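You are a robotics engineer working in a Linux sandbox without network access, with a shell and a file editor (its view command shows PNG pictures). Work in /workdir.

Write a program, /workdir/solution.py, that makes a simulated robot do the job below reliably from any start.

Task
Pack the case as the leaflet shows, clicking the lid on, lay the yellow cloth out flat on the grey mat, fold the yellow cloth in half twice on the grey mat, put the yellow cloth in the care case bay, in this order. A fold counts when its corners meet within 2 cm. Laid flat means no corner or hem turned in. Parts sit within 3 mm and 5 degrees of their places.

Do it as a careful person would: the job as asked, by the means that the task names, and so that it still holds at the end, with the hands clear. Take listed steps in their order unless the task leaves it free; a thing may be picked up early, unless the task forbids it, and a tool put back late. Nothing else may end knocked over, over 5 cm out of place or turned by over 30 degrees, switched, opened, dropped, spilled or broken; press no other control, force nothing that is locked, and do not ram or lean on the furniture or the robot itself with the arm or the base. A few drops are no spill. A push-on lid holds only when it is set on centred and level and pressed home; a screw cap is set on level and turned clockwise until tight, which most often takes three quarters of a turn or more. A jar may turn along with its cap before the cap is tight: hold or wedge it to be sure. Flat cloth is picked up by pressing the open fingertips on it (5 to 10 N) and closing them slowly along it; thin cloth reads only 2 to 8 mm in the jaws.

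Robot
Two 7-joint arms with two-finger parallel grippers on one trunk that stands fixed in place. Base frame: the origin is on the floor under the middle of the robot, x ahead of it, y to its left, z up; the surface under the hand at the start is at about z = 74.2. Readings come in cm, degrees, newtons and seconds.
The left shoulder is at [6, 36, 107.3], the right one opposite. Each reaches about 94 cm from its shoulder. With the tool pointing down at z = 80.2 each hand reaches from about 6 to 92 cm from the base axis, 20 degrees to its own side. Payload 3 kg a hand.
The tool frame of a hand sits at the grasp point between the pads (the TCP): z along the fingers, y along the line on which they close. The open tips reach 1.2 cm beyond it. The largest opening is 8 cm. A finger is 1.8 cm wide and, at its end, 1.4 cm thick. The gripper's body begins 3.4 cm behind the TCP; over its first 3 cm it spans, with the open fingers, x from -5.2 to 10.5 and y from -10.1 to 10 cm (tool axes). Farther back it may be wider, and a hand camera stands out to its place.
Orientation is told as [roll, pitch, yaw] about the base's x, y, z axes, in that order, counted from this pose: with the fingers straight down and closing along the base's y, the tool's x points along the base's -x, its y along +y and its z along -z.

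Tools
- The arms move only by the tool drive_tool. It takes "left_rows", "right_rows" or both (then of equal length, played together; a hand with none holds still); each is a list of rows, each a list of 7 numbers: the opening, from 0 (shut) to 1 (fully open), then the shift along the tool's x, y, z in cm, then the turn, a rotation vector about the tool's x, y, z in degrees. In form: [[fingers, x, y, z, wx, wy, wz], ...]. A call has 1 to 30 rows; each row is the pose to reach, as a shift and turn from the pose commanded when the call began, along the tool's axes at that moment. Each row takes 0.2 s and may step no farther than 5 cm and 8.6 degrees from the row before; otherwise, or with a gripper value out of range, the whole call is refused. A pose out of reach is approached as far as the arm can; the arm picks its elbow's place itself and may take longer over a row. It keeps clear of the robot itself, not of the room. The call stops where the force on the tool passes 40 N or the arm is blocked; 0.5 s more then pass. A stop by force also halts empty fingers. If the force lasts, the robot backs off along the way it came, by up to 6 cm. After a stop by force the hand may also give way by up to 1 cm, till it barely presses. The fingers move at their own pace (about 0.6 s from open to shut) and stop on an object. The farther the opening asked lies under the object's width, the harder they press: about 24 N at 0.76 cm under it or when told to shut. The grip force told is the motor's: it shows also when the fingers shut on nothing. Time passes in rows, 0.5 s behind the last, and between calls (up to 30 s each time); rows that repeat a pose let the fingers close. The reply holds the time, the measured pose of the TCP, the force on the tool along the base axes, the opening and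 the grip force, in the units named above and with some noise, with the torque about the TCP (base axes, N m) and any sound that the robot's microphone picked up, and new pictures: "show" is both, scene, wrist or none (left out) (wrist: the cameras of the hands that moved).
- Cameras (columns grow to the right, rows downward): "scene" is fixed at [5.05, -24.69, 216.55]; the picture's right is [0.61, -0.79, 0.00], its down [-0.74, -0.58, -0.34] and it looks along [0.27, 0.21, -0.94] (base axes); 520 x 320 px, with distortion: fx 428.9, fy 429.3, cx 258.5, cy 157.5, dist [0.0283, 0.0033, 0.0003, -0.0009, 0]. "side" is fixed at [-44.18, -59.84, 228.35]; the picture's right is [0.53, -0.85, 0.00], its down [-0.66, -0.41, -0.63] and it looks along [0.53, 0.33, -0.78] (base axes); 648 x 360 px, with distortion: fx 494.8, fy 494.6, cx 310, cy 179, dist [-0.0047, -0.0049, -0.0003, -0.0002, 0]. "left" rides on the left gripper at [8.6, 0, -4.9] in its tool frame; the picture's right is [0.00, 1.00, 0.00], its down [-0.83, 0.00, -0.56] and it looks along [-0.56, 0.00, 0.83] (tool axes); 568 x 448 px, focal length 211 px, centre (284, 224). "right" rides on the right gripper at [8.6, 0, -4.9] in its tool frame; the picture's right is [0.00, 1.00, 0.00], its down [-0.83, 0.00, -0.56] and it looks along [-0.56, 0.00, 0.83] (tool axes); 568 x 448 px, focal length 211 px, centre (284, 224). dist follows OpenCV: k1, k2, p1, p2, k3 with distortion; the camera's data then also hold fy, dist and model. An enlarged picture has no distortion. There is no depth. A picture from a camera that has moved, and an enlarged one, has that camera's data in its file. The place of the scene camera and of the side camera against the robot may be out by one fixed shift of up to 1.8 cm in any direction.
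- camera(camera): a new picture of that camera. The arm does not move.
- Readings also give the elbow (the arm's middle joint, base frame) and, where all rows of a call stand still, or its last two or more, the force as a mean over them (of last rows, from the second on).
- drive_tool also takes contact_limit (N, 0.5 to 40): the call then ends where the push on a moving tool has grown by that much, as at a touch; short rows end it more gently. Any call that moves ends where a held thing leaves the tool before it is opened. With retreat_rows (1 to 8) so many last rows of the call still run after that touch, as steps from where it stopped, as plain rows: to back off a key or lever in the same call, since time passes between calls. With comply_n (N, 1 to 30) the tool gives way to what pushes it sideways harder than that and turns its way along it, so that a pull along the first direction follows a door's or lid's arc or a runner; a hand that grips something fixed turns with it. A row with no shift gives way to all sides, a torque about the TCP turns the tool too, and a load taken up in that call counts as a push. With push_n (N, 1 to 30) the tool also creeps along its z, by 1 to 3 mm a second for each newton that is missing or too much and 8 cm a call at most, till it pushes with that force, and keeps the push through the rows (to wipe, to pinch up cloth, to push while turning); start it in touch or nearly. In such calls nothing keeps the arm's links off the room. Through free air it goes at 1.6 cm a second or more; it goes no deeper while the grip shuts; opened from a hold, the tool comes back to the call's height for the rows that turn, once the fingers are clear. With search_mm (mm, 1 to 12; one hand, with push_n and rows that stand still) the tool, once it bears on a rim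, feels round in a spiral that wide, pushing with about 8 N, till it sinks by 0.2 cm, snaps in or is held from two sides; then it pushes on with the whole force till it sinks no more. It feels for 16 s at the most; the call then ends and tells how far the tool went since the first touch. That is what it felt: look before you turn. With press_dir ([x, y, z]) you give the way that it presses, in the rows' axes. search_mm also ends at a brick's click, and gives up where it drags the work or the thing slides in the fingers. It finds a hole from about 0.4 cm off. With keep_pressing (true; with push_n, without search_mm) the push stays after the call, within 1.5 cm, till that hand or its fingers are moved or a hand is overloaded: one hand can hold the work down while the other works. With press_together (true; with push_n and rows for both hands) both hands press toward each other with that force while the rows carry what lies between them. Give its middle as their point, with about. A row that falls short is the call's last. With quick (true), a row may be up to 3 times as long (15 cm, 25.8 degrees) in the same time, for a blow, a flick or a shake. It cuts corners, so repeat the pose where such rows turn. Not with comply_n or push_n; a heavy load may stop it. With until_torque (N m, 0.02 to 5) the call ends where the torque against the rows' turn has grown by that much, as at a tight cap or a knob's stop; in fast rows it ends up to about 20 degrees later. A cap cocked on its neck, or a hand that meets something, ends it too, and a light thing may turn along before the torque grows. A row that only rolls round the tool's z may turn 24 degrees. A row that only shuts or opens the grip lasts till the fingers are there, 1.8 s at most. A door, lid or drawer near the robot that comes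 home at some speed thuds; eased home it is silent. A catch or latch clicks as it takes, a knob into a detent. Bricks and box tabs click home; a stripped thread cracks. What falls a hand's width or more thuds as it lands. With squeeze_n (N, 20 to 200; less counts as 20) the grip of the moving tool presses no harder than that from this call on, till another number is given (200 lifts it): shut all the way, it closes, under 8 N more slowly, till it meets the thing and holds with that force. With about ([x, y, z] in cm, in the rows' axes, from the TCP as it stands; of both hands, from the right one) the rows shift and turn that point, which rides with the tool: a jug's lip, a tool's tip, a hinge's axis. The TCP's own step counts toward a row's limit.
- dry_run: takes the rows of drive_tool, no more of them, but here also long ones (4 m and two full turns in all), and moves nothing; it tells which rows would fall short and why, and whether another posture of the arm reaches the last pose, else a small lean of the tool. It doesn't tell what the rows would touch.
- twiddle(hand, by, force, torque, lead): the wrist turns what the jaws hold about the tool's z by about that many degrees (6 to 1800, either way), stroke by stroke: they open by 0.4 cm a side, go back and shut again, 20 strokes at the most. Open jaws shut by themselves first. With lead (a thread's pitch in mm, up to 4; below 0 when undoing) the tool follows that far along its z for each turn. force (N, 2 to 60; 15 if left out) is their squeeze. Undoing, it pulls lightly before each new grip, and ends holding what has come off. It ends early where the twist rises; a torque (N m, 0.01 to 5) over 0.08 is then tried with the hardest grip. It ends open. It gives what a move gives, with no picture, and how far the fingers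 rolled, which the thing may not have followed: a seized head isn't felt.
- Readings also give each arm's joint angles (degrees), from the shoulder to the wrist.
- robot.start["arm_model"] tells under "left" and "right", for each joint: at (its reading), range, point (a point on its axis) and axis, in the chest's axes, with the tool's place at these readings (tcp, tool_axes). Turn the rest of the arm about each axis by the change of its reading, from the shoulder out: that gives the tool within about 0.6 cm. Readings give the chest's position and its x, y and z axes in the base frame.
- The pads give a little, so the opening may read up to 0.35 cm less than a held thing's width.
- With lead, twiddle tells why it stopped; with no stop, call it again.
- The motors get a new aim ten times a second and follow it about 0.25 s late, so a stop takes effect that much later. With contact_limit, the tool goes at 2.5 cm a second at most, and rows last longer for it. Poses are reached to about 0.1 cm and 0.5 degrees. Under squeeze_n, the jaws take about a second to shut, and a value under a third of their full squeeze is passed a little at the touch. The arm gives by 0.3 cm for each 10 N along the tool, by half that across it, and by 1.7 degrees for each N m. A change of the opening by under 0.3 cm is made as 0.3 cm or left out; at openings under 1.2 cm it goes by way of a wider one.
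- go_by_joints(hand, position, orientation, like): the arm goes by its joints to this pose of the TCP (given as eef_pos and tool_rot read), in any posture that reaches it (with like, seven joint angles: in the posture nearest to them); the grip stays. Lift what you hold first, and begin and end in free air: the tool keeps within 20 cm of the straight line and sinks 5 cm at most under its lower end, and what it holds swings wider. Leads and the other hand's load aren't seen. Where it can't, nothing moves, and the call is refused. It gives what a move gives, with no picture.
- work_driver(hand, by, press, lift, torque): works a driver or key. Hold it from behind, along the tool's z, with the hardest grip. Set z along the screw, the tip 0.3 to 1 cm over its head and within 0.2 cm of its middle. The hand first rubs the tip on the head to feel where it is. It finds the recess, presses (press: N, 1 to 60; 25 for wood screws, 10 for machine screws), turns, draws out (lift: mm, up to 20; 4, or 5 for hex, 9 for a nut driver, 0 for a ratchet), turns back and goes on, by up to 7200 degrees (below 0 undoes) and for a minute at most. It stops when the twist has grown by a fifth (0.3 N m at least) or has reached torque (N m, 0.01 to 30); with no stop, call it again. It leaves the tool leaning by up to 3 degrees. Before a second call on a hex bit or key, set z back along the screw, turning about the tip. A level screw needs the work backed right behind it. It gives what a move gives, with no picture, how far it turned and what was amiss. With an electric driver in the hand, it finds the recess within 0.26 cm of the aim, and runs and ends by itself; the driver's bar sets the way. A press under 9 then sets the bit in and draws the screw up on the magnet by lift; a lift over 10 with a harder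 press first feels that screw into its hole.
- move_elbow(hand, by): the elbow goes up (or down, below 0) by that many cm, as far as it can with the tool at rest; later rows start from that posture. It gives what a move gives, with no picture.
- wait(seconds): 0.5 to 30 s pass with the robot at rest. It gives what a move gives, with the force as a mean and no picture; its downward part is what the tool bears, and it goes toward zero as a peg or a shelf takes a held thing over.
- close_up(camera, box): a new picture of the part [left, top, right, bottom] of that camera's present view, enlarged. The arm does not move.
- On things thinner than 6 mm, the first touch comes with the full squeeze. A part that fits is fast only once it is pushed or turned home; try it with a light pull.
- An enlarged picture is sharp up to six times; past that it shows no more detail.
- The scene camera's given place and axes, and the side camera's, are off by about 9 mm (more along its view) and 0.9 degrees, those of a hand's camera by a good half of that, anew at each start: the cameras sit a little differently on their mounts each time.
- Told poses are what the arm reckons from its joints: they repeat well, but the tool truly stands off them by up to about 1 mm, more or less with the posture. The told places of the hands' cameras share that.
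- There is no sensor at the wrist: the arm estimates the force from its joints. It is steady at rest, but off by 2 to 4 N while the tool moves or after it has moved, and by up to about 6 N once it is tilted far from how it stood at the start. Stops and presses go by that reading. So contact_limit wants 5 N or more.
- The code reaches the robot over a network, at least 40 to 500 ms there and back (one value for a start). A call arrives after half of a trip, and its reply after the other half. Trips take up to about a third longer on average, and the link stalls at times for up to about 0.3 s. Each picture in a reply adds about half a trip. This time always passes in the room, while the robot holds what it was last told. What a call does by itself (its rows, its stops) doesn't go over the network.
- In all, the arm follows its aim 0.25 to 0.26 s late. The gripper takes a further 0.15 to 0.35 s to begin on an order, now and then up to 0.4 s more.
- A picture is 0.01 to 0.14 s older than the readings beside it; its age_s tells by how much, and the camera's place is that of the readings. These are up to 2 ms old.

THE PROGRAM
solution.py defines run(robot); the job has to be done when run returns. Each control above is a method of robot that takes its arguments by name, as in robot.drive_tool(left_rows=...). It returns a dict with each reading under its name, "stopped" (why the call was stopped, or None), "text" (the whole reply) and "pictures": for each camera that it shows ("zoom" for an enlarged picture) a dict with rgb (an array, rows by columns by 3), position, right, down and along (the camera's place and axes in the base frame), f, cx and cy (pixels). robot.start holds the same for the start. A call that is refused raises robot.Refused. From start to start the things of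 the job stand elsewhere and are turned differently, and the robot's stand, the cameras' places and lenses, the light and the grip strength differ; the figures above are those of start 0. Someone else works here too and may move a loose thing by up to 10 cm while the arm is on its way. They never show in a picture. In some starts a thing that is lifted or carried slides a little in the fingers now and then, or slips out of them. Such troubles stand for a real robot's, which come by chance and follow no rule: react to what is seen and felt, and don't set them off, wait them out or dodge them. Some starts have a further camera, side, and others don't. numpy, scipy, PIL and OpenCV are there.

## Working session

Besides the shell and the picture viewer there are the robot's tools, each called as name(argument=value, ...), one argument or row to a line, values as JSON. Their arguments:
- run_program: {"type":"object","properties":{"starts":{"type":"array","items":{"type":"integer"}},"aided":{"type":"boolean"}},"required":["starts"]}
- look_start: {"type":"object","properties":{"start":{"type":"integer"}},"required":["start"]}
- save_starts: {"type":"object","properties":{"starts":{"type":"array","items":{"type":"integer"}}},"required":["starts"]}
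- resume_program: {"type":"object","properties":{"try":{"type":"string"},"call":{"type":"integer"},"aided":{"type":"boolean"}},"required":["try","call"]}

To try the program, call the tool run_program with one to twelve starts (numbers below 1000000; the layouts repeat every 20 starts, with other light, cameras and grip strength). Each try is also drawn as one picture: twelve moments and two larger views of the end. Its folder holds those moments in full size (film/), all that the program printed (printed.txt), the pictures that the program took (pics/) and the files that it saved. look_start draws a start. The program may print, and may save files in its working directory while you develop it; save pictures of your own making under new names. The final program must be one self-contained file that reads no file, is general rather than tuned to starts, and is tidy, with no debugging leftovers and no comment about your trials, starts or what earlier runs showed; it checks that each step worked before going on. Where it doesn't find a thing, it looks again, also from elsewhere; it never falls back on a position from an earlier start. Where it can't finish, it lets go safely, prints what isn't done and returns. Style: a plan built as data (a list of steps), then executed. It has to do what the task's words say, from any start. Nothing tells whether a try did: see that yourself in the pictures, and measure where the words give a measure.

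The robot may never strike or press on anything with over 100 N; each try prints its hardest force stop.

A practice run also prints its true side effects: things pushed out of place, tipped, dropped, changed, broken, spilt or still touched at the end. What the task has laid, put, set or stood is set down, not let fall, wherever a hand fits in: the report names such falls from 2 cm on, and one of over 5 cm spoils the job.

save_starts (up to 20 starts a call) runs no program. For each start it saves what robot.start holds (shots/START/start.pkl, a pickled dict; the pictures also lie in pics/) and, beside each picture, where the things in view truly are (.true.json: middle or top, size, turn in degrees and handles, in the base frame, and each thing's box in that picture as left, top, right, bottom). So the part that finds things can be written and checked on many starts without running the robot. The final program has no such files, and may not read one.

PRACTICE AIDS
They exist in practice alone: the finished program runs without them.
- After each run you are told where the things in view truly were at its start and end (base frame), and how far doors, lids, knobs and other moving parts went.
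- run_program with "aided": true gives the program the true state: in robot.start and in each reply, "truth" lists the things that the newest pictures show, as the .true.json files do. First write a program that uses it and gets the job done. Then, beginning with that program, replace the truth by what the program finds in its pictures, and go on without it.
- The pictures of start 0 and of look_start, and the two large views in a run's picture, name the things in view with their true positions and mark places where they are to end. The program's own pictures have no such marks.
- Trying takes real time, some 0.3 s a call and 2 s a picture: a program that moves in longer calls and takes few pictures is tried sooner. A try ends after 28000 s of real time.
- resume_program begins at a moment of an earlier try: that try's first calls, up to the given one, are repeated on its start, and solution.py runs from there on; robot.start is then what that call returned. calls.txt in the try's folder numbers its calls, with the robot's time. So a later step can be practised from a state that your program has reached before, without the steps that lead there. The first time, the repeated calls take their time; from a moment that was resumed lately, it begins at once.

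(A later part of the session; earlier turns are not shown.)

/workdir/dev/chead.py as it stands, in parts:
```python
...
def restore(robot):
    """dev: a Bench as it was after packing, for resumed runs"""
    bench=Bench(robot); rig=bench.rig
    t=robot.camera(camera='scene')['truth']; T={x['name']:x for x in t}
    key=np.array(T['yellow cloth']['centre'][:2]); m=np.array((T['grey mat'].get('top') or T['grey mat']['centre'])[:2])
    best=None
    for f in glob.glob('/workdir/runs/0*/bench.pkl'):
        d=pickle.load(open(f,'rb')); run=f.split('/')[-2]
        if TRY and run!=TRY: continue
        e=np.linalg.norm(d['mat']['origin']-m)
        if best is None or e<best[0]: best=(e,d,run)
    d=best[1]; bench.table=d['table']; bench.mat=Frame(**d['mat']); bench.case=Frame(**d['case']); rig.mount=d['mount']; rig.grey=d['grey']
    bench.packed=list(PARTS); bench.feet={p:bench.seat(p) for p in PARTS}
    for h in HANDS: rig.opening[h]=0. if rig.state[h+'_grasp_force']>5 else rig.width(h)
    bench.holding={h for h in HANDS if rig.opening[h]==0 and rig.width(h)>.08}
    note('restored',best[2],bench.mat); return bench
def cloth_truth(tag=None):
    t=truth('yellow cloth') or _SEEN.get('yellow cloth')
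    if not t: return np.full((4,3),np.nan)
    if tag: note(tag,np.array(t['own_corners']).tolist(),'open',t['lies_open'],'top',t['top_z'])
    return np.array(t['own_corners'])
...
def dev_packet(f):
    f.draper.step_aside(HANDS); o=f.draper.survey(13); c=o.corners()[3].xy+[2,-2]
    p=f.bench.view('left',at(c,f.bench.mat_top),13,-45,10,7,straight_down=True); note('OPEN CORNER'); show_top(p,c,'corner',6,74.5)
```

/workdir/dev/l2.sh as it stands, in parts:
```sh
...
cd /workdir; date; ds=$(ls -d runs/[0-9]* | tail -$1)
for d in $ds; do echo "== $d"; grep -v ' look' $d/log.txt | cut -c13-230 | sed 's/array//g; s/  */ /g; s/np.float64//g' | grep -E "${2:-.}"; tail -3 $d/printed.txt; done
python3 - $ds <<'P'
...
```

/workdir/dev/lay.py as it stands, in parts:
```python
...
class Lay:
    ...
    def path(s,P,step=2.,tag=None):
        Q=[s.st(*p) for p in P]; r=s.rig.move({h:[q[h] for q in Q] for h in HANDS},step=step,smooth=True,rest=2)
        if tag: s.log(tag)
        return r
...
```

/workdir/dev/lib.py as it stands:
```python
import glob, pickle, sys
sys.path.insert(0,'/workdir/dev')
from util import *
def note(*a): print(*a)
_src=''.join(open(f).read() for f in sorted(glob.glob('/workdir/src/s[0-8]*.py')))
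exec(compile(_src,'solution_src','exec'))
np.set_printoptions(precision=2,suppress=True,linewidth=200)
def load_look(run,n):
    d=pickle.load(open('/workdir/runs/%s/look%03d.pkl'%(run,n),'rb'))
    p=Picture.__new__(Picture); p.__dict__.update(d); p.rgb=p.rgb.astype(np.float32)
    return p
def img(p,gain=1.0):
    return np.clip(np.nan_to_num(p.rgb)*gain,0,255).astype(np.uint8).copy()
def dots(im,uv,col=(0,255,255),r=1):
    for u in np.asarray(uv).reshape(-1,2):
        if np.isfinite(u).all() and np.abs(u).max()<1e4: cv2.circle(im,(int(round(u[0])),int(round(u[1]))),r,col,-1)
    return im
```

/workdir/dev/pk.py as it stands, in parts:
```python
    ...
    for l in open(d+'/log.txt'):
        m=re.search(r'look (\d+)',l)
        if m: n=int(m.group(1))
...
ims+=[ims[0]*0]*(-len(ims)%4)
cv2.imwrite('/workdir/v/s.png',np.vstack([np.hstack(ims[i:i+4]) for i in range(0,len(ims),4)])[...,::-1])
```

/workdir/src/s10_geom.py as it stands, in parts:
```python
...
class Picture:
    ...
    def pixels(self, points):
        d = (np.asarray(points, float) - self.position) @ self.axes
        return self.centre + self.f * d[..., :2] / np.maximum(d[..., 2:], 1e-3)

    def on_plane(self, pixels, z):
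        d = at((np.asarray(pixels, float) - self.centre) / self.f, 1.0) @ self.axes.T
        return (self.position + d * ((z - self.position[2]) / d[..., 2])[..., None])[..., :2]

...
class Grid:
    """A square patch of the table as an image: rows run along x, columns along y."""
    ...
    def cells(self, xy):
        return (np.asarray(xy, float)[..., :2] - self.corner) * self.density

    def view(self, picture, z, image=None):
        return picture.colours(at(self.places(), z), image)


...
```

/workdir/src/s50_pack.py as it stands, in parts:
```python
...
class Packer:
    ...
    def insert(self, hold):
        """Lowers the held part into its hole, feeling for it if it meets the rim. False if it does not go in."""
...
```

```bash
cd /workdir; for s in 64 66 71 72 77 85; do echo == $s; awk '/DONE fold the cloth in half$/{on=1} on{print} /toppled/{on=0}' runs/103_start$s/log.txt | grep -E 'bared|press.*\(.r|pinched|hung|laid|toppled' | tail -6 | sed 's/array//g; s/  */ /g; s/np.float64//g' | cut -d' ' -f4- | cut -c1-170; done; python3 - <<'E'
import sys,re; sys.path.insert(0,'/workdir/dev')
from lib import *
rows=[]
for s in (64,66,71,72,77,85):
    d='103_start%d'%s; L=open('/workdir/runs/%s/log.txt'%d).read().split('\n')
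    i=[k for k,l in enumerate(L) if 'OPEN CORNER' in l][0]
    looks=[int(re.search(r'look (\d+)',l).group(1)) for l in L[:i] if ' look ' in l]
    j=max(k for k,l in enumerate(L[:i]) if 'pinch [' in l)
    g=[int(re.search(r'look (\d+)',l).group(1)) for l in L[:j] if ' look ' in l][-2:]
    ims=[]
    for n in g:
        p=load_look(d,n); im=np.clip(np.nan_to_num(p.rgb),0,255).astype(np.uint8); w=(im.shape[1]-im.shape[0])//2; ims.append(cv2.resize(im[:,w:im.shape[1]-w],(300,300)))
    for n,half in ((looks[-2],11),(looks[-1],5)):
        p=load_look(d,n); t=[x for x in p.truth or [] if x['name']=='yellow cloth']
        c=np.array(t[0]['centre'][:2]) if half>6 else np.median(np.array(t[0]['own_corners'])[:,:2],0); gr=Grid(c,half,150/half); im=np.ascontiguousarray(np.clip(np.nan_to_num(gr.view(p,74.4))*1.2,0,255).astype(np.uint8)[::-1,::-1])
        for k,q in enumerate(t[0]['own_corners']):
            u=tuple(int(v) for v in (gr.size-1-gr.cells(p.on_plane(p.pixels(q),74.4)))[::-1]); cv2.circle(im,u,2,(255,0,0),-1); cv2.putText(im,str(k),(u[0]+4,u[1]),0,.4,(255,0,0),1)
        cv2.putText(im,str(s),(3,14),0,.5,(0,255,255),1); ims.append(cv2.resize(im,(300,300)))
    rows.append(np.hstack(ims))
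cv2.imwrite('/workdir/v/s.png',np.vstack(rows)[...,::-1])
E
```

```text
== 64
bared 1.33 0.71 [[36.6,-3.6,0.7],[65.3,-3.9,0.3],[65.6,-3.8,0.2],[36.4,-3.7,0.1]] 0.52 1.2 {12:0.3,03:0.6}
press ('l', ([ 50.22, -3.96, -90.68, -28. ]), ([ 0.04, -0.2 , 0.14]), (3.7)) ('r', ([ 50.02, -18.37, 89.35, -8. ]), ([ 0. , -0.01, 0.02]), (4.1))
pinched [[39.3,-4.0,0.6],[63.1,-4.5,0.2],[62.9,-4.1,0.1],[39.6,-3.7,0.1]] 0.43 3.1 {12:0.5,03:0.7}
hung [[32.4,0.3,5.1],[34.9,-2.2,1.9],[34.9,-1.8,1.9],[33.0,0.2,4.9]] 0.08 18.0 {01:4.8,02:4.6,12:0.4,03:0.6,13:4.3,23:4.1}
laid [[43.9,-0.1,0.9],[42.0,-1.5,0.1],[41.4,-1.6,0.1],[43.8,0.0,0.2]] 0.24 3.5 {01:2.5,02:3.0,12:0.6,03:0.7,13:2.3,23:2.9}
toppled [[46.5,0.3,0.9],[44.0,-1.6,0.1],[43.6,-1.7,0.1],[46.5,0.3,0.1]] 0.26 3.7 {01:3.2,02:3.6,12:0.4,03:0.8,13:3.1,23:3.5}
== 66
bared 1.33 0.69 [[41.8,11.0,1.0],[41.7,11.4,0.8],[71.2,11.8,0.1],[70.2,11.3,0.2]] 0.52 1.2 {01:0.5,23:1.1}
press ('l', ([ 55.76, 11.47, -90.95, -28. ]), ([ 0.04, -0.21, 0.16]), (4.7)) ('r', ([55.72, -3. , 90. , -8. ]), ([0.04, 0.12, 0.02]), (2.9))
pinched [[43.4,9.4,1.0],[43.7,10.3,0.8],[68.7,11.6,0.1],[65.6,11.5,0.3]] 0.42 3.4 {01:1.0,23:3.1}
hung [[36.9,13.7,3.7],[37.6,13.8,3.1],[39.5,16.1,2.6],[42.1,13.7,8.1]] 0.11 18.1 {01:0.9,02:3.7,12:3.0}
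laid [[47.7,13.4,0.8],[47.4,13.8,0.4],[47.4,15.4,0.1],[56.4,12.1,0.1]] 0.24 3.8 {01:0.6,02:2.1,12:1.6}
toppled [[50.2,14.8,0.8],[49.8,15.2,0.4],[49.7,16.5,0.1],[57.1,12.3,0.1]] 0.25 3.8 {01:0.7,02:1.9,12:1.3}
== 71
bared 1.33 0.98 [[60.9,-8.1,0.2],[31.4,-8.8,0.5],[31.8,-8.4,0.5],[60.0,-8.3,0.7]] 0.52 1.3 {12:0.6,03:1.0}
press ('l', ([ 45.63, -8.16, -90. , -28. ]), ([ 0.05, -0.09, 0.08]), (4.6)) ('r', ([ 45.43, -22.72, 89.03, -8. ]), ([ 0.01, -0.05, 0.03]), (1.5))
pinched [[59.4,-8.1,0.1],[34.8,-8.5,0.6],[34.8,-8.4,0.7],[60.0,-9.2,0.5]] 0.44 3.0 {12:0.1,03:1.3}
hung [[34.3,-4.3,0.7],[32.6,-4.9,4.9],[32.6,-4.4,5.2],[35.0,-4.7,1.2]] 0.06 17.7 {01:4.6,02:4.8,12:0.6,03:0.9,13:4.4,23:4.7}
laid [[37.7,-3.9,0.6],[41.4,-4.3,0.8],[41.5,-4.1,0.9],[38.2,-4.2,0.1]] 0.26 2.9 {01:3.7,02:3.8,12:0.2,03:0.8,13:3.3,23:3.4}
toppled [[40.2,-2.5,0.6],[43.8,-3.3,0.8],[43.9,-3.1,0.9],[40.7,-2.8,0.1]] 0.29 2.6 {01:3.7,02:3.8,12:0.2,03:0.8,13:3.2,23:3.3}
== 72
bared 0.64 0.43 [[70.7,-8.6,0.1],[41.9,-8.5,0.5],[41.5,-8.3,0.7],[70.2,-9.1,0.5]] 0.52 0.9 {12:0.5,03:0.8}
press ('l', ([ 55.3 , -8.54, -90.15, -28. ]), ([ 0.02, -0.12, 0.21]), (2.0)) ('r', ([ 54.87, -23.08, 90. , -8. ]), ([-0.02, 0.11, 0.04]), (3.2))
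pinched [[68.9,-8.7,0.1],[44.4,-8.6,0.5],[44.2,-8.3,0.7],[68.7,-9.5,0.6]] 0.44 3.4 {12:0.4,03:1.0}
hung [[38.6,-4.6,1.0],[37.6,-5.0,4.9],[36.5,-5.0,5.3],[39.5,-4.6,2.2]] 0.07 18.2 {01:4.0,02:4.8,12:1.2,03:1.5,13:3.3,23:4.3}
laid [[45.9,-4.9,0.2],[49.4,-5.1,1.0],[49.6,-4.5,1.1],[47.2,-4.5,0.1]] 0.26 3.6 {01:3.6,02:3.8,12:0.6,03:1.4,13:2.5,23:2.6}
toppled [[48.0,-5.2,0.4],[51.7,-5.4,1.0],[51.8,-4.7,1.2],[49.3,-4.7,0.1]] 0.27 3.2 {01:3.8,02:3.9,12:0.7,03:1.4,13:2.7,23:2.7}
== 77
bared 1.33 1.04 [[46.5,-8.6,0.2],[75.1,-8.8,0.4],[75.2,-8.7,0.5],[46.8,-8.7,0.7]] 0.54 1.2 {12:0.2,03:0.6}
press ('l', ([ 60.6 , -8.35, -89.86, -28. ]), ([0.04, 0.01, 0.31]), (2.6)) ('r', ([ 60.27, -22.99, 90. , -8. ]), ([-0.03, 0.05, 0.02]), (4.1))
pinched [[50.6,-6.3,0.2],[72.9,-9.0,0.4],[73.3,-9.2,0.5],[50.8,-6.4,0.6]] 0.42 3.6 {12:0.5,03:0.5}
hung [[42.8,-2.4,5.8],[45.2,-5.5,3.3],[45.8,-4.7,3.6],[42.4,-2.6,6.1]] 0.09 17.9 {01:4.6,02:4.4,12:1.0,03:0.5,13:4.9,23:4.7}
laid [[54.8,-2.1,0.2],[52.7,-5.0,0.1],[53.7,-4.1,0.1],[55.1,-2.2,0.6]] 0.24 3.1 {01:3.6,02:2.3,12:1.3,03:0.5,13:3.7,23:2.4}
toppled [[56.9,-2.4,0.2],[54.8,-5.0,0.1],[55.8,-4.1,0.1],[57.3,-2.4,0.7]] 0.25 2.8 {01:3.3,02:2.0,12:1.3,03:0.6,13:3.7,23:2.3}
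== 85
bared 1.33 0.74 [[46.4,6.3,0.3],[75.5,6.3,0.4],[75.3,6.2,1.8],[46.9,6.2,0.8]] 0.53 1.8 {12:1.4,03:0.7}
press ('l', ([ 60.81, 6.35, -90. , -28. ]), ([ 0.01, -0.15, 0.14]), (2.9)) ('r', ([60.69, -8.17, 90.67, -8. ]), ([0.06, 0.03, 0.04]), (4.4))
pinched [[49.1,5.7,0.3],[73.5,5.8,0.4],[73.3,5.7,1.9],[49.2,5.5,0.6]] 0.43 3.4 {12:1.5,03:0.4}
hung [[43.3,9.0,3.3],[44.6,9.7,2.9],[46.5,8.5,3.7],[42.6,9.0,4.2]] 0.1 18.5 {01:1.5,02:3.3,12:2.4,03:1.1,13:2.5,23:4.0}
laid [[53.4,9.4,0.4],[53.4,9.3,0.1],[55.1,6.2,0.1],[53.7,9.5,1.2]] 0.23 3.7 {01:0.3,02:3.6,12:3.5,03:0.9,13:1.2,23:3.7}
toppled [[55.8,9.3,0.6],[55.9,9.2,0.1],[57.5,6.2,0.1],[56.1,9.4,1.2]] 0.24 3.4 {01:0.5,02:3.6,12:3.4,03:0.7,13:1.1,23:3.7}
```

View /workdir/v/s.png

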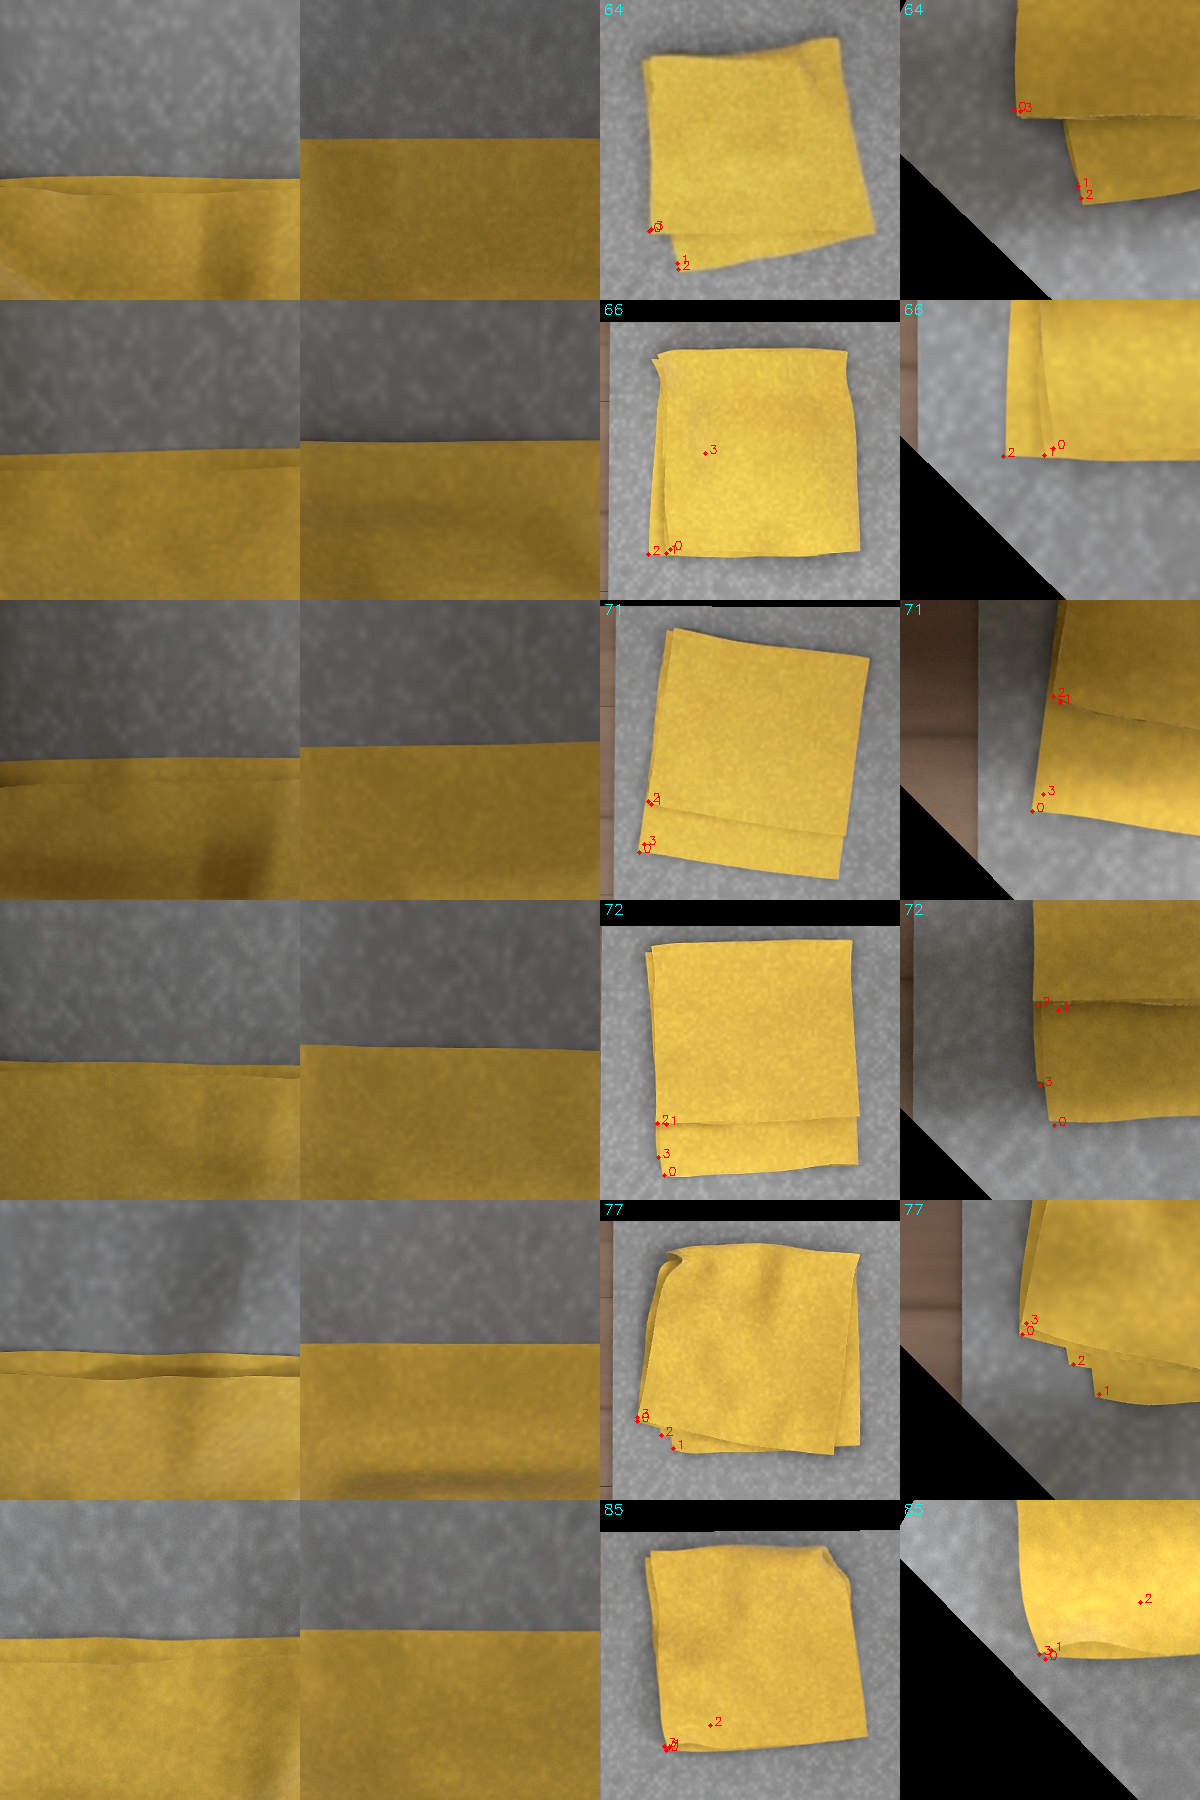

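```bash
cd /workdir; ls; ls src dev; wc -l src/*; cat dev/mkfull.sh; cat dev/full.py; cat dev/devhead.py dev/chead.py
```

```text
__pycache__
dev
pics
runs
shots
solution.py
src
src_bak_1020
src_bak_1135
start0
v
dev:
a1.py
a2.py
base0.py
base1.py
c1.py
c2.py
c3.py
c4.py
c5.py
c6.py
c7.py
c8.py
c9.py
chead.py
chead2.py
chead_old.py
devhead.py
e1.py
e2.py
e3.py
e4.py
e5.py
f1.py
fd.sh
full.py
l2.sh
lay.py
lg.sh
lib.py
lo.sh
mk.sh
mkfull.sh
mock.py
pk.py
sheet.py
show.sh
sp.sh
src_bak1
src_bak2
stow_corner.txt
sub.py
surv.py
surv2.py
surv3.py
t_cal.py
t_case.py
t_col.py
t_curl.py
t_curl2.py
t_follow.py
t_held.py
t_hem.py
t_holes.py
t_holes2.py
t_ly.py
t_ly2.py
t_ly3.py
t_near.py
t_parts.py
t_side.py
t_tin.py
t_tin2.py
t_v.py
t_wax.py
tmp.py
tops.py
util.py
variant
x_dbg.py
x_lie.py
x_pack.py

src:
s00_head.py
s10_geom.py
s20_parts.py
s30_cloth.py
s40_rig.py
s45_bench.py
s50_pack.py
s60_cloth_hands.py
s70_spread.py
s80_fold.py
s90_plan.py
    22 src/s00_head.py
   236 src/s10_geom.py
   296 src/s20_parts.py
   133 src/s30_cloth.py
   216 src/s40_rig.py
   179 src/s45_bench.py
   433 src/s50_pack.py
   209 src/s60_cloth_hands.py
   350 src/s70_spread.py
   188 src/s80_fold.py
    50 src/s90_plan.py
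  2312 total
#!/bin/bash
cd /workdir; cat src/s[0-9]*.py dev/devhead.py dev/chead.py ${1:-dev/full.py} > solution.py; python3 -m py_compile solution.py; date
CAP=[1e9]
def dev_step(bench,step):
    if step.goal.endswith('brush'):
        pickle.dump({'table':bench.table,'mat':bench.mat.__dict__,'case':bench.case.__dict__,'mount':bench.rig.mount,'grey':bench.rig.grey},open('bench.pkl','wb'))
        note('PACKED'); CAP[0]=bench.rig.state['clock']+LIMIT
    elif 'cloth' in step.goal: cloth_note('STATE')
    if 'flat' in step.goal: note('FLAT size'); CAP[0]=max(CAP[0],bench.rig.state['clock']+300)
_fin=Spreader.finish
def _f(self):
    if self.rig.state['clock']>CAP[0] or self.rig.state['clock']>HARD: raise Trouble('time cap')
    return _fin(self)
Spreader.finish=_f
LIMIT=600; HARD=1250
import pickle, time
_T0=time.time(); _LOG=open('log.txt','w'); _RIG=[]
np.set_printoptions(precision=2,suppress=True,linewidth=200)
def note(*a):
    t=_RIG[0].state['clock'] if _RIG else 0
    print('%6.1f %4d'%(t,time.time()-_T0),*[round(float(x),2) if isinstance(x,(float,np.floating)) else (repr(x) if isinstance(x,str) and '\n' in x else x) for x in a],file=_LOG,flush=True)
_look=Rig.look; _N=[0]
def _keep(self,hand,*a,**k):
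    p=_look(self,hand,*a,**k); _N[0]+=1
    q=Picture.__new__(Picture); q.__dict__.update(p.__dict__); d=dict(q.__dict__); d['rgb']=d['rgb'].astype(np.float16)
    d.update(hand=hand,pose=self.pose(hand),width=self.width(hand),clock=self.state['clock'],truth=self.state.get('truth'))
    pickle.dump(d,open('look%03d.pkl'%_N[0],'wb')); note('   look',_N[0],hand)
    return p
Rig.look=_keep
_init=Rig.__init__
def _i(self,robot):
    if 'arm_model' not in robot.start: robot.start['arm_model']={h:{'point':[0,np.array([6,36*SIDE[h],0])]} for h in HANDS}
    _init(self,robot); _RIG[:]=[self]
Rig.__init__=_i
def truth(name):
    for t in _RIG[0].state.get('truth') or []:
        if t['name']==name: return t
_SEEN={}
def where(name):
    t=truth(name) or _SEEN.get(name)
    if not t: return np.full(3,np.nan)
    return np.array(t.get('centre') or t.get('top'),float)
def inhand(hand,part):
    r=_RIG[0]; p=r.pose(hand); tool=attitude(*p[3:]); t=truth(part.name)
    if not t: return None
    return 'true',(where(part.name)-p[:3])@tool-[0,0,part.grip-part.height/2],{k:v for k,v in t.items() if k in('tilt',)}
_play=Rig.play
def _p(self,tracks,**o):
    r=_play(self,tracks,**o)
    for t in self.state.get('truth') or []: _SEEN[t['name']]=t
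    for l in self.state['text'].split('\n'):
        if l.startswith('heard'): note('   ',l,[k for k in self.state if 'hear' in k or 'sound' in k])
    if r and ('changed by as much' not in r or max(np.linalg.norm(self.force(h)) for h in HANDS)>30): note('    STOP',r[:110],self.state.get(r))
    return r
Rig.play=_p

_ca=Rig.close_along
def _c(self,*a,**k):
    _ca(self,*a,**k)
    if self.state['stopped']: note('    STOP close',self.state['stopped'][:110])
Rig.close_along=_c
import glob
def restore(robot):
    """dev: a Bench as it was after packing, for resumed runs"""
    bench=Bench(robot); rig=bench.rig
    t=robot.camera(camera='scene')['truth']; T={x['name']:x for x in t}
    key=np.array(T['yellow cloth']['centre'][:2]); m=np.array((T['grey mat'].get('top') or T['grey mat']['centre'])[:2])
    best=None
    for f in glob.glob('/workdir/runs/0*/bench.pkl'):
        d=pickle.load(open(f,'rb')); run=f.split('/')[-2]
        if TRY and run!=TRY: continue
        e=np.linalg.norm(d['mat']['origin']-m)
        if best is None or e<best[0]: best=(e,d,run)
    d=best[1]; bench.table=d['table']; bench.mat=Frame(**d['mat']); bench.case=Frame(**d['case']); rig.mount=d['mount']; rig.grey=d['grey']
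    bench.packed=list(PARTS); bench.feet={p:bench.seat(p) for p in PARTS}
    for h in HANDS: rig.opening[h]=0. if rig.state[h+'_grasp_force']>5 else rig.width(h)
    bench.holding={h for h in HANDS if rig.opening[h]==0 and rig.width(h)>.08}
    note('restored',best[2],bench.mat); return bench
def cloth_truth(tag=None):
    t=truth('yellow cloth') or _SEEN.get('yellow cloth')
    if not t: return np.full((4,3),np.nan)
    if tag: note(tag,np.array(t['own_corners']).tolist(),'open',t['lies_open'],'top',t['top_z'])
    return np.array(t['own_corners'])
_SHOTS=[]
def _flush():
    n=len(_SHOTS); cols=4; S=320; M=np.zeros((-(-n//cols)*S,cols*S,3),np.uint8)
    for k,(im,tag) in enumerate(_SHOTS):
        im=cv2.resize(im,(S,S),interpolation=cv2.INTER_AREA); cv2.putText(im,'%d %s'%(k,tag),(3,14),0,0.5,(0,255,255),1); M[k//cols*S:k//cols*S+S,k%cols*S:k%cols*S+S]=im
    cv2.imwrite('shots.png',M[:,:,::-1])
def show_top(picture,centre,tag,half=21,z=74.3,marks=()):
    g=Grid(centre,half,320/2/half); im=np.ascontiguousarray(np.clip(np.nan_to_num(g.view(picture,z)),0,255).astype(np.uint8)[::-1,::-1])
    def px(xy): return tuple(int(round(v)) for v in (g.size-1-g.cells(xy))[::-1])
    for k,c in enumerate(cloth_truth()):
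        if np.isfinite(c).all():
            u=px(picture.on_plane(picture.pixels(c),z)); cv2.circle(im,u,3,(255,0,0),1); cv2.putText(im,str(k),(u[0]+4,u[1]),0,0.4,(255,0,0),1)
    for m in marks: cv2.drawMarker(im,px(m),(0,0,255),cv2.MARKER_CROSS,8,1)
    _SHOTS.append((im,tag)); _flush()
def snap(tag,target=None,r=20,cam='scene'):
    """dev: enlarged view of a fixed camera"""
    rig=_RIG[0]; robot=rig.robot
    if cam not in _CAM: _CAM[cam]=robot.camera(camera=cam)['pictures'][cam]
    p=_CAM[cam]; target=np.array(target if target is not None else (truth('yellow cloth') or _SEEN['yellow cloth'])['centre'],float)
    d=target-np.array(p['position']); z=d@p['along']; u=np.array([p['cx']+p['f']*(d@p['right'])/z,p['cy']+p['f']*(d@p['down'])/z]); k=r*p['f']/z
    H,W=p['rgb'].shape[:2]; u=np.clip(u,k,np.array([W,H])-k)
    o=robot.close_up(camera=cam,box=[int(u[0]-k),int(u[1]-k),int(u[0]+k),int(u[1]+k)])
    _SHOTS.append((np.ascontiguousarray(o['pictures']['zoom']['rgb']),tag)); _flush()
_CAM={}
def hand_snap(hand,tag,target=None,r=None):
    rig=_RIG[0]
    if target is None: im=rig.robot.camera(camera=hand)['pictures'][hand]['rgb']; im=im[:,60:-60]
    else:
        im=np.clip(np.nan_to_num(_look(rig,hand,target,r).rgb),0,255).astype(np.uint8); w=(im.shape[1]-im.shape[0])//2; im=im[:,w:im.shape[1]-w] if w>0 else im
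    _SHOTS.append((np.ascontiguousarray(im),tag)); _flush()
TRY=None
Picture.hide_=Picture.hide
def raw_snap(hand,*a,**k):
    Picture.hide=lambda *a:None
    try: _hs(hand,*a,**k)
    finally: Picture.hide=Picture.hide_
_hs=hand_snap; hand_snap=raw_snap
def variant():
    import os
    f='/workdir/dev/variant'; k=int(open(f).read()) if os.path.exists(f) else 0
    open(f,'w').write(str(k+1)); return k
def lean_place(dr,h,xy,z,yaw,tilt=None):
    p=dr.place(h,xy,z,yaw)
    return p if tilt is None else tilted(pose(xy,z,yaw),np.array(tilt,float))
def touch2(dr,P,extra=0.):
    rig=dr.rig; T=dr.bench.mat_top; top=T+12
    lift={h:TIP*np.cos(np.radians(np.hypot(*P[h][4:])))+.9*abs(np.sin(np.radians(np.hypot(*P[h][4:]))))*.6 for h in P}
    r=through(rig,{h:raised(rig.pose(h),max(top,rig.pose(h)[2])) for h in P},{h:raised(P[h],top) for h in P},{h:raised(P[h],T+lift[h]+2) for h in P},{h:raised(P[h],T+lift[h]+.45+extra) for h in P},step=4,rest=1)
    rig.play({h:[rig.pose(h)]*5 for h in P},push_n=4); return r,{h:(round(float(rig.pose(h)[2]-T-lift[h]),2),round(rig.force(h)[2])) for h in P}
def pinch2(dr,spots,opening=5.,push=8,rate=1.5,lift=1.0,tag='',shift=None):
    """spots: hand -> (xy, yaw[, tilt]); both at once"""
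    bench,rig=dr.bench,dr.rig; T=bench.mat_top
    for h in spots: rig.opening[h]=opening
    P={h:lean_place(dr,h,m[0],T+TIP,*m[1:]) for h,m in spots.items()}
    r,z=touch2(dr,P)
    if tag:
        for h in P: hand_snap(h,h+' touch',rig.pose(h)[:3]-[0,0,1],4.5)
    O=[*np.linspace(opening,0,2+int(rate*opening)),0,0,0,0]
    for h in P: rig.opening[h]=0
    def row(h,o):
        s=np.zeros(3) if not shift else at(shift[h],0.)@attitude(*rig.pose(h)[3:])*(1-o/opening)
        return [float(o)/8,*s.tolist(),0.,0.,0.]
    rig.state=rig.robot.drive_tool(**{h+'_rows':[row(h,o) for o in O] for h in P},push_n=push); w=[rig.width(h) for h in P]; st=rig.state['stopped']
    rig.play({h:[rig.pose(h)]*2 for h in P})
    rig.move({h:[raised(rig.pose(h),rig.pose(h)[2]+lift)] for h in P},step=1,rest=2)
    note('pinch2',tag,r,z,st,w,'->',[rig.width(h) for h in P]); return all(rig.width(h)>.09 for h in P)
def shifted(dr,base,d,z,keep=False):
    return {h:(np.r_[p[:2]+d,z,p[3:]] if keep else dr.place(h,p[:2]+d,z,p[3])) for h,p in base.items()}
def nudge(dr,h,xy,yaw,d,opening=5.,tilt=None,push=5,tag=''):
    rig=dr.rig; T=dr.bench.mat_top; rig.opening[h]=opening
    r,z=touch2(dr,{h:lean_place(dr,h,xy,T+TIP,yaw,tilt)})
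    p=rig.pose(h); r=rig.go(h,np.r_[p[:2]+d,p[2:]],step=.5,rest=1,push_n=push)
    rig.go(h,raised(rig.pose(h),T+6),step=2.,rest=1); note('nudge',z,r); return gaps('nudged '+tag)
def cloth_note(tag):
    t=truth('yellow cloth') or _SEEN.get('yellow cloth')
    if not t: return
    C=np.array(t['own_corners']); g={'%d%d'%(j,i):round(float(np.linalg.norm(C[i]-C[j])),1) for i in range(4) for j in range(i) if np.linalg.norm(C[i]-C[j])<6}
    note(tag,str((C-[0,0,74.2]).round(1).tolist()).replace(' ',''),t['lies_open'],round(t['top_z']-74.2,1),str(g).replace(' ','').replace("'",''))
def true_corner(xy):
    C=cloth_truth(); d=np.linalg.norm(C[:,:2]-xy,axis=1); return 'true %d %.1f'%(np.argmin(d),d.min()) if np.isfinite(d).all() else ''
def shown(picture,outline):
    ext=np.abs(outline.points-outline.centre).max()
    show_top(picture,outline.centre,'%d'%_RIG[0].state['clock'],11 if ext<11.5 else 21 if ext<19 else 26,marks=[t.xy for t in outline.tips()])
def dims(outline,tag):
    c=outline.corners(); P=list(zip(c,c[1:]+c[:1]))
    note(tag,'size',outline.size(),'area',outline.area,'sides',np.array([np.linalg.norm(a.xy-b.xy) for a,b in P]),'flaw',np.array([t.flaw for t in c]),'bend',np.array([outline.bend(a,b) for a,b in P]),np.array([t.xy for t in c]).round(1).tolist()); cloth_note(tag)

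def dev_gathered(dr,touches,opening):
    if opening>6:
        for h in HANDS: hand_snap(h,h+' gathered',dr.rig.pose(h)[:3]-[0,0,.6],5)
def dev_packet(f):
    f.draper.step_aside(HANDS); o=f.draper.survey(13); c=o.corners()[3].xy+[2,-2]
    p=f.bench.view('left',at(c,f.bench.mat_top),13,-45,10,7,straight_down=True); note('OPEN CORNER'); show_top(p,c,'corner',6,74.5)
```

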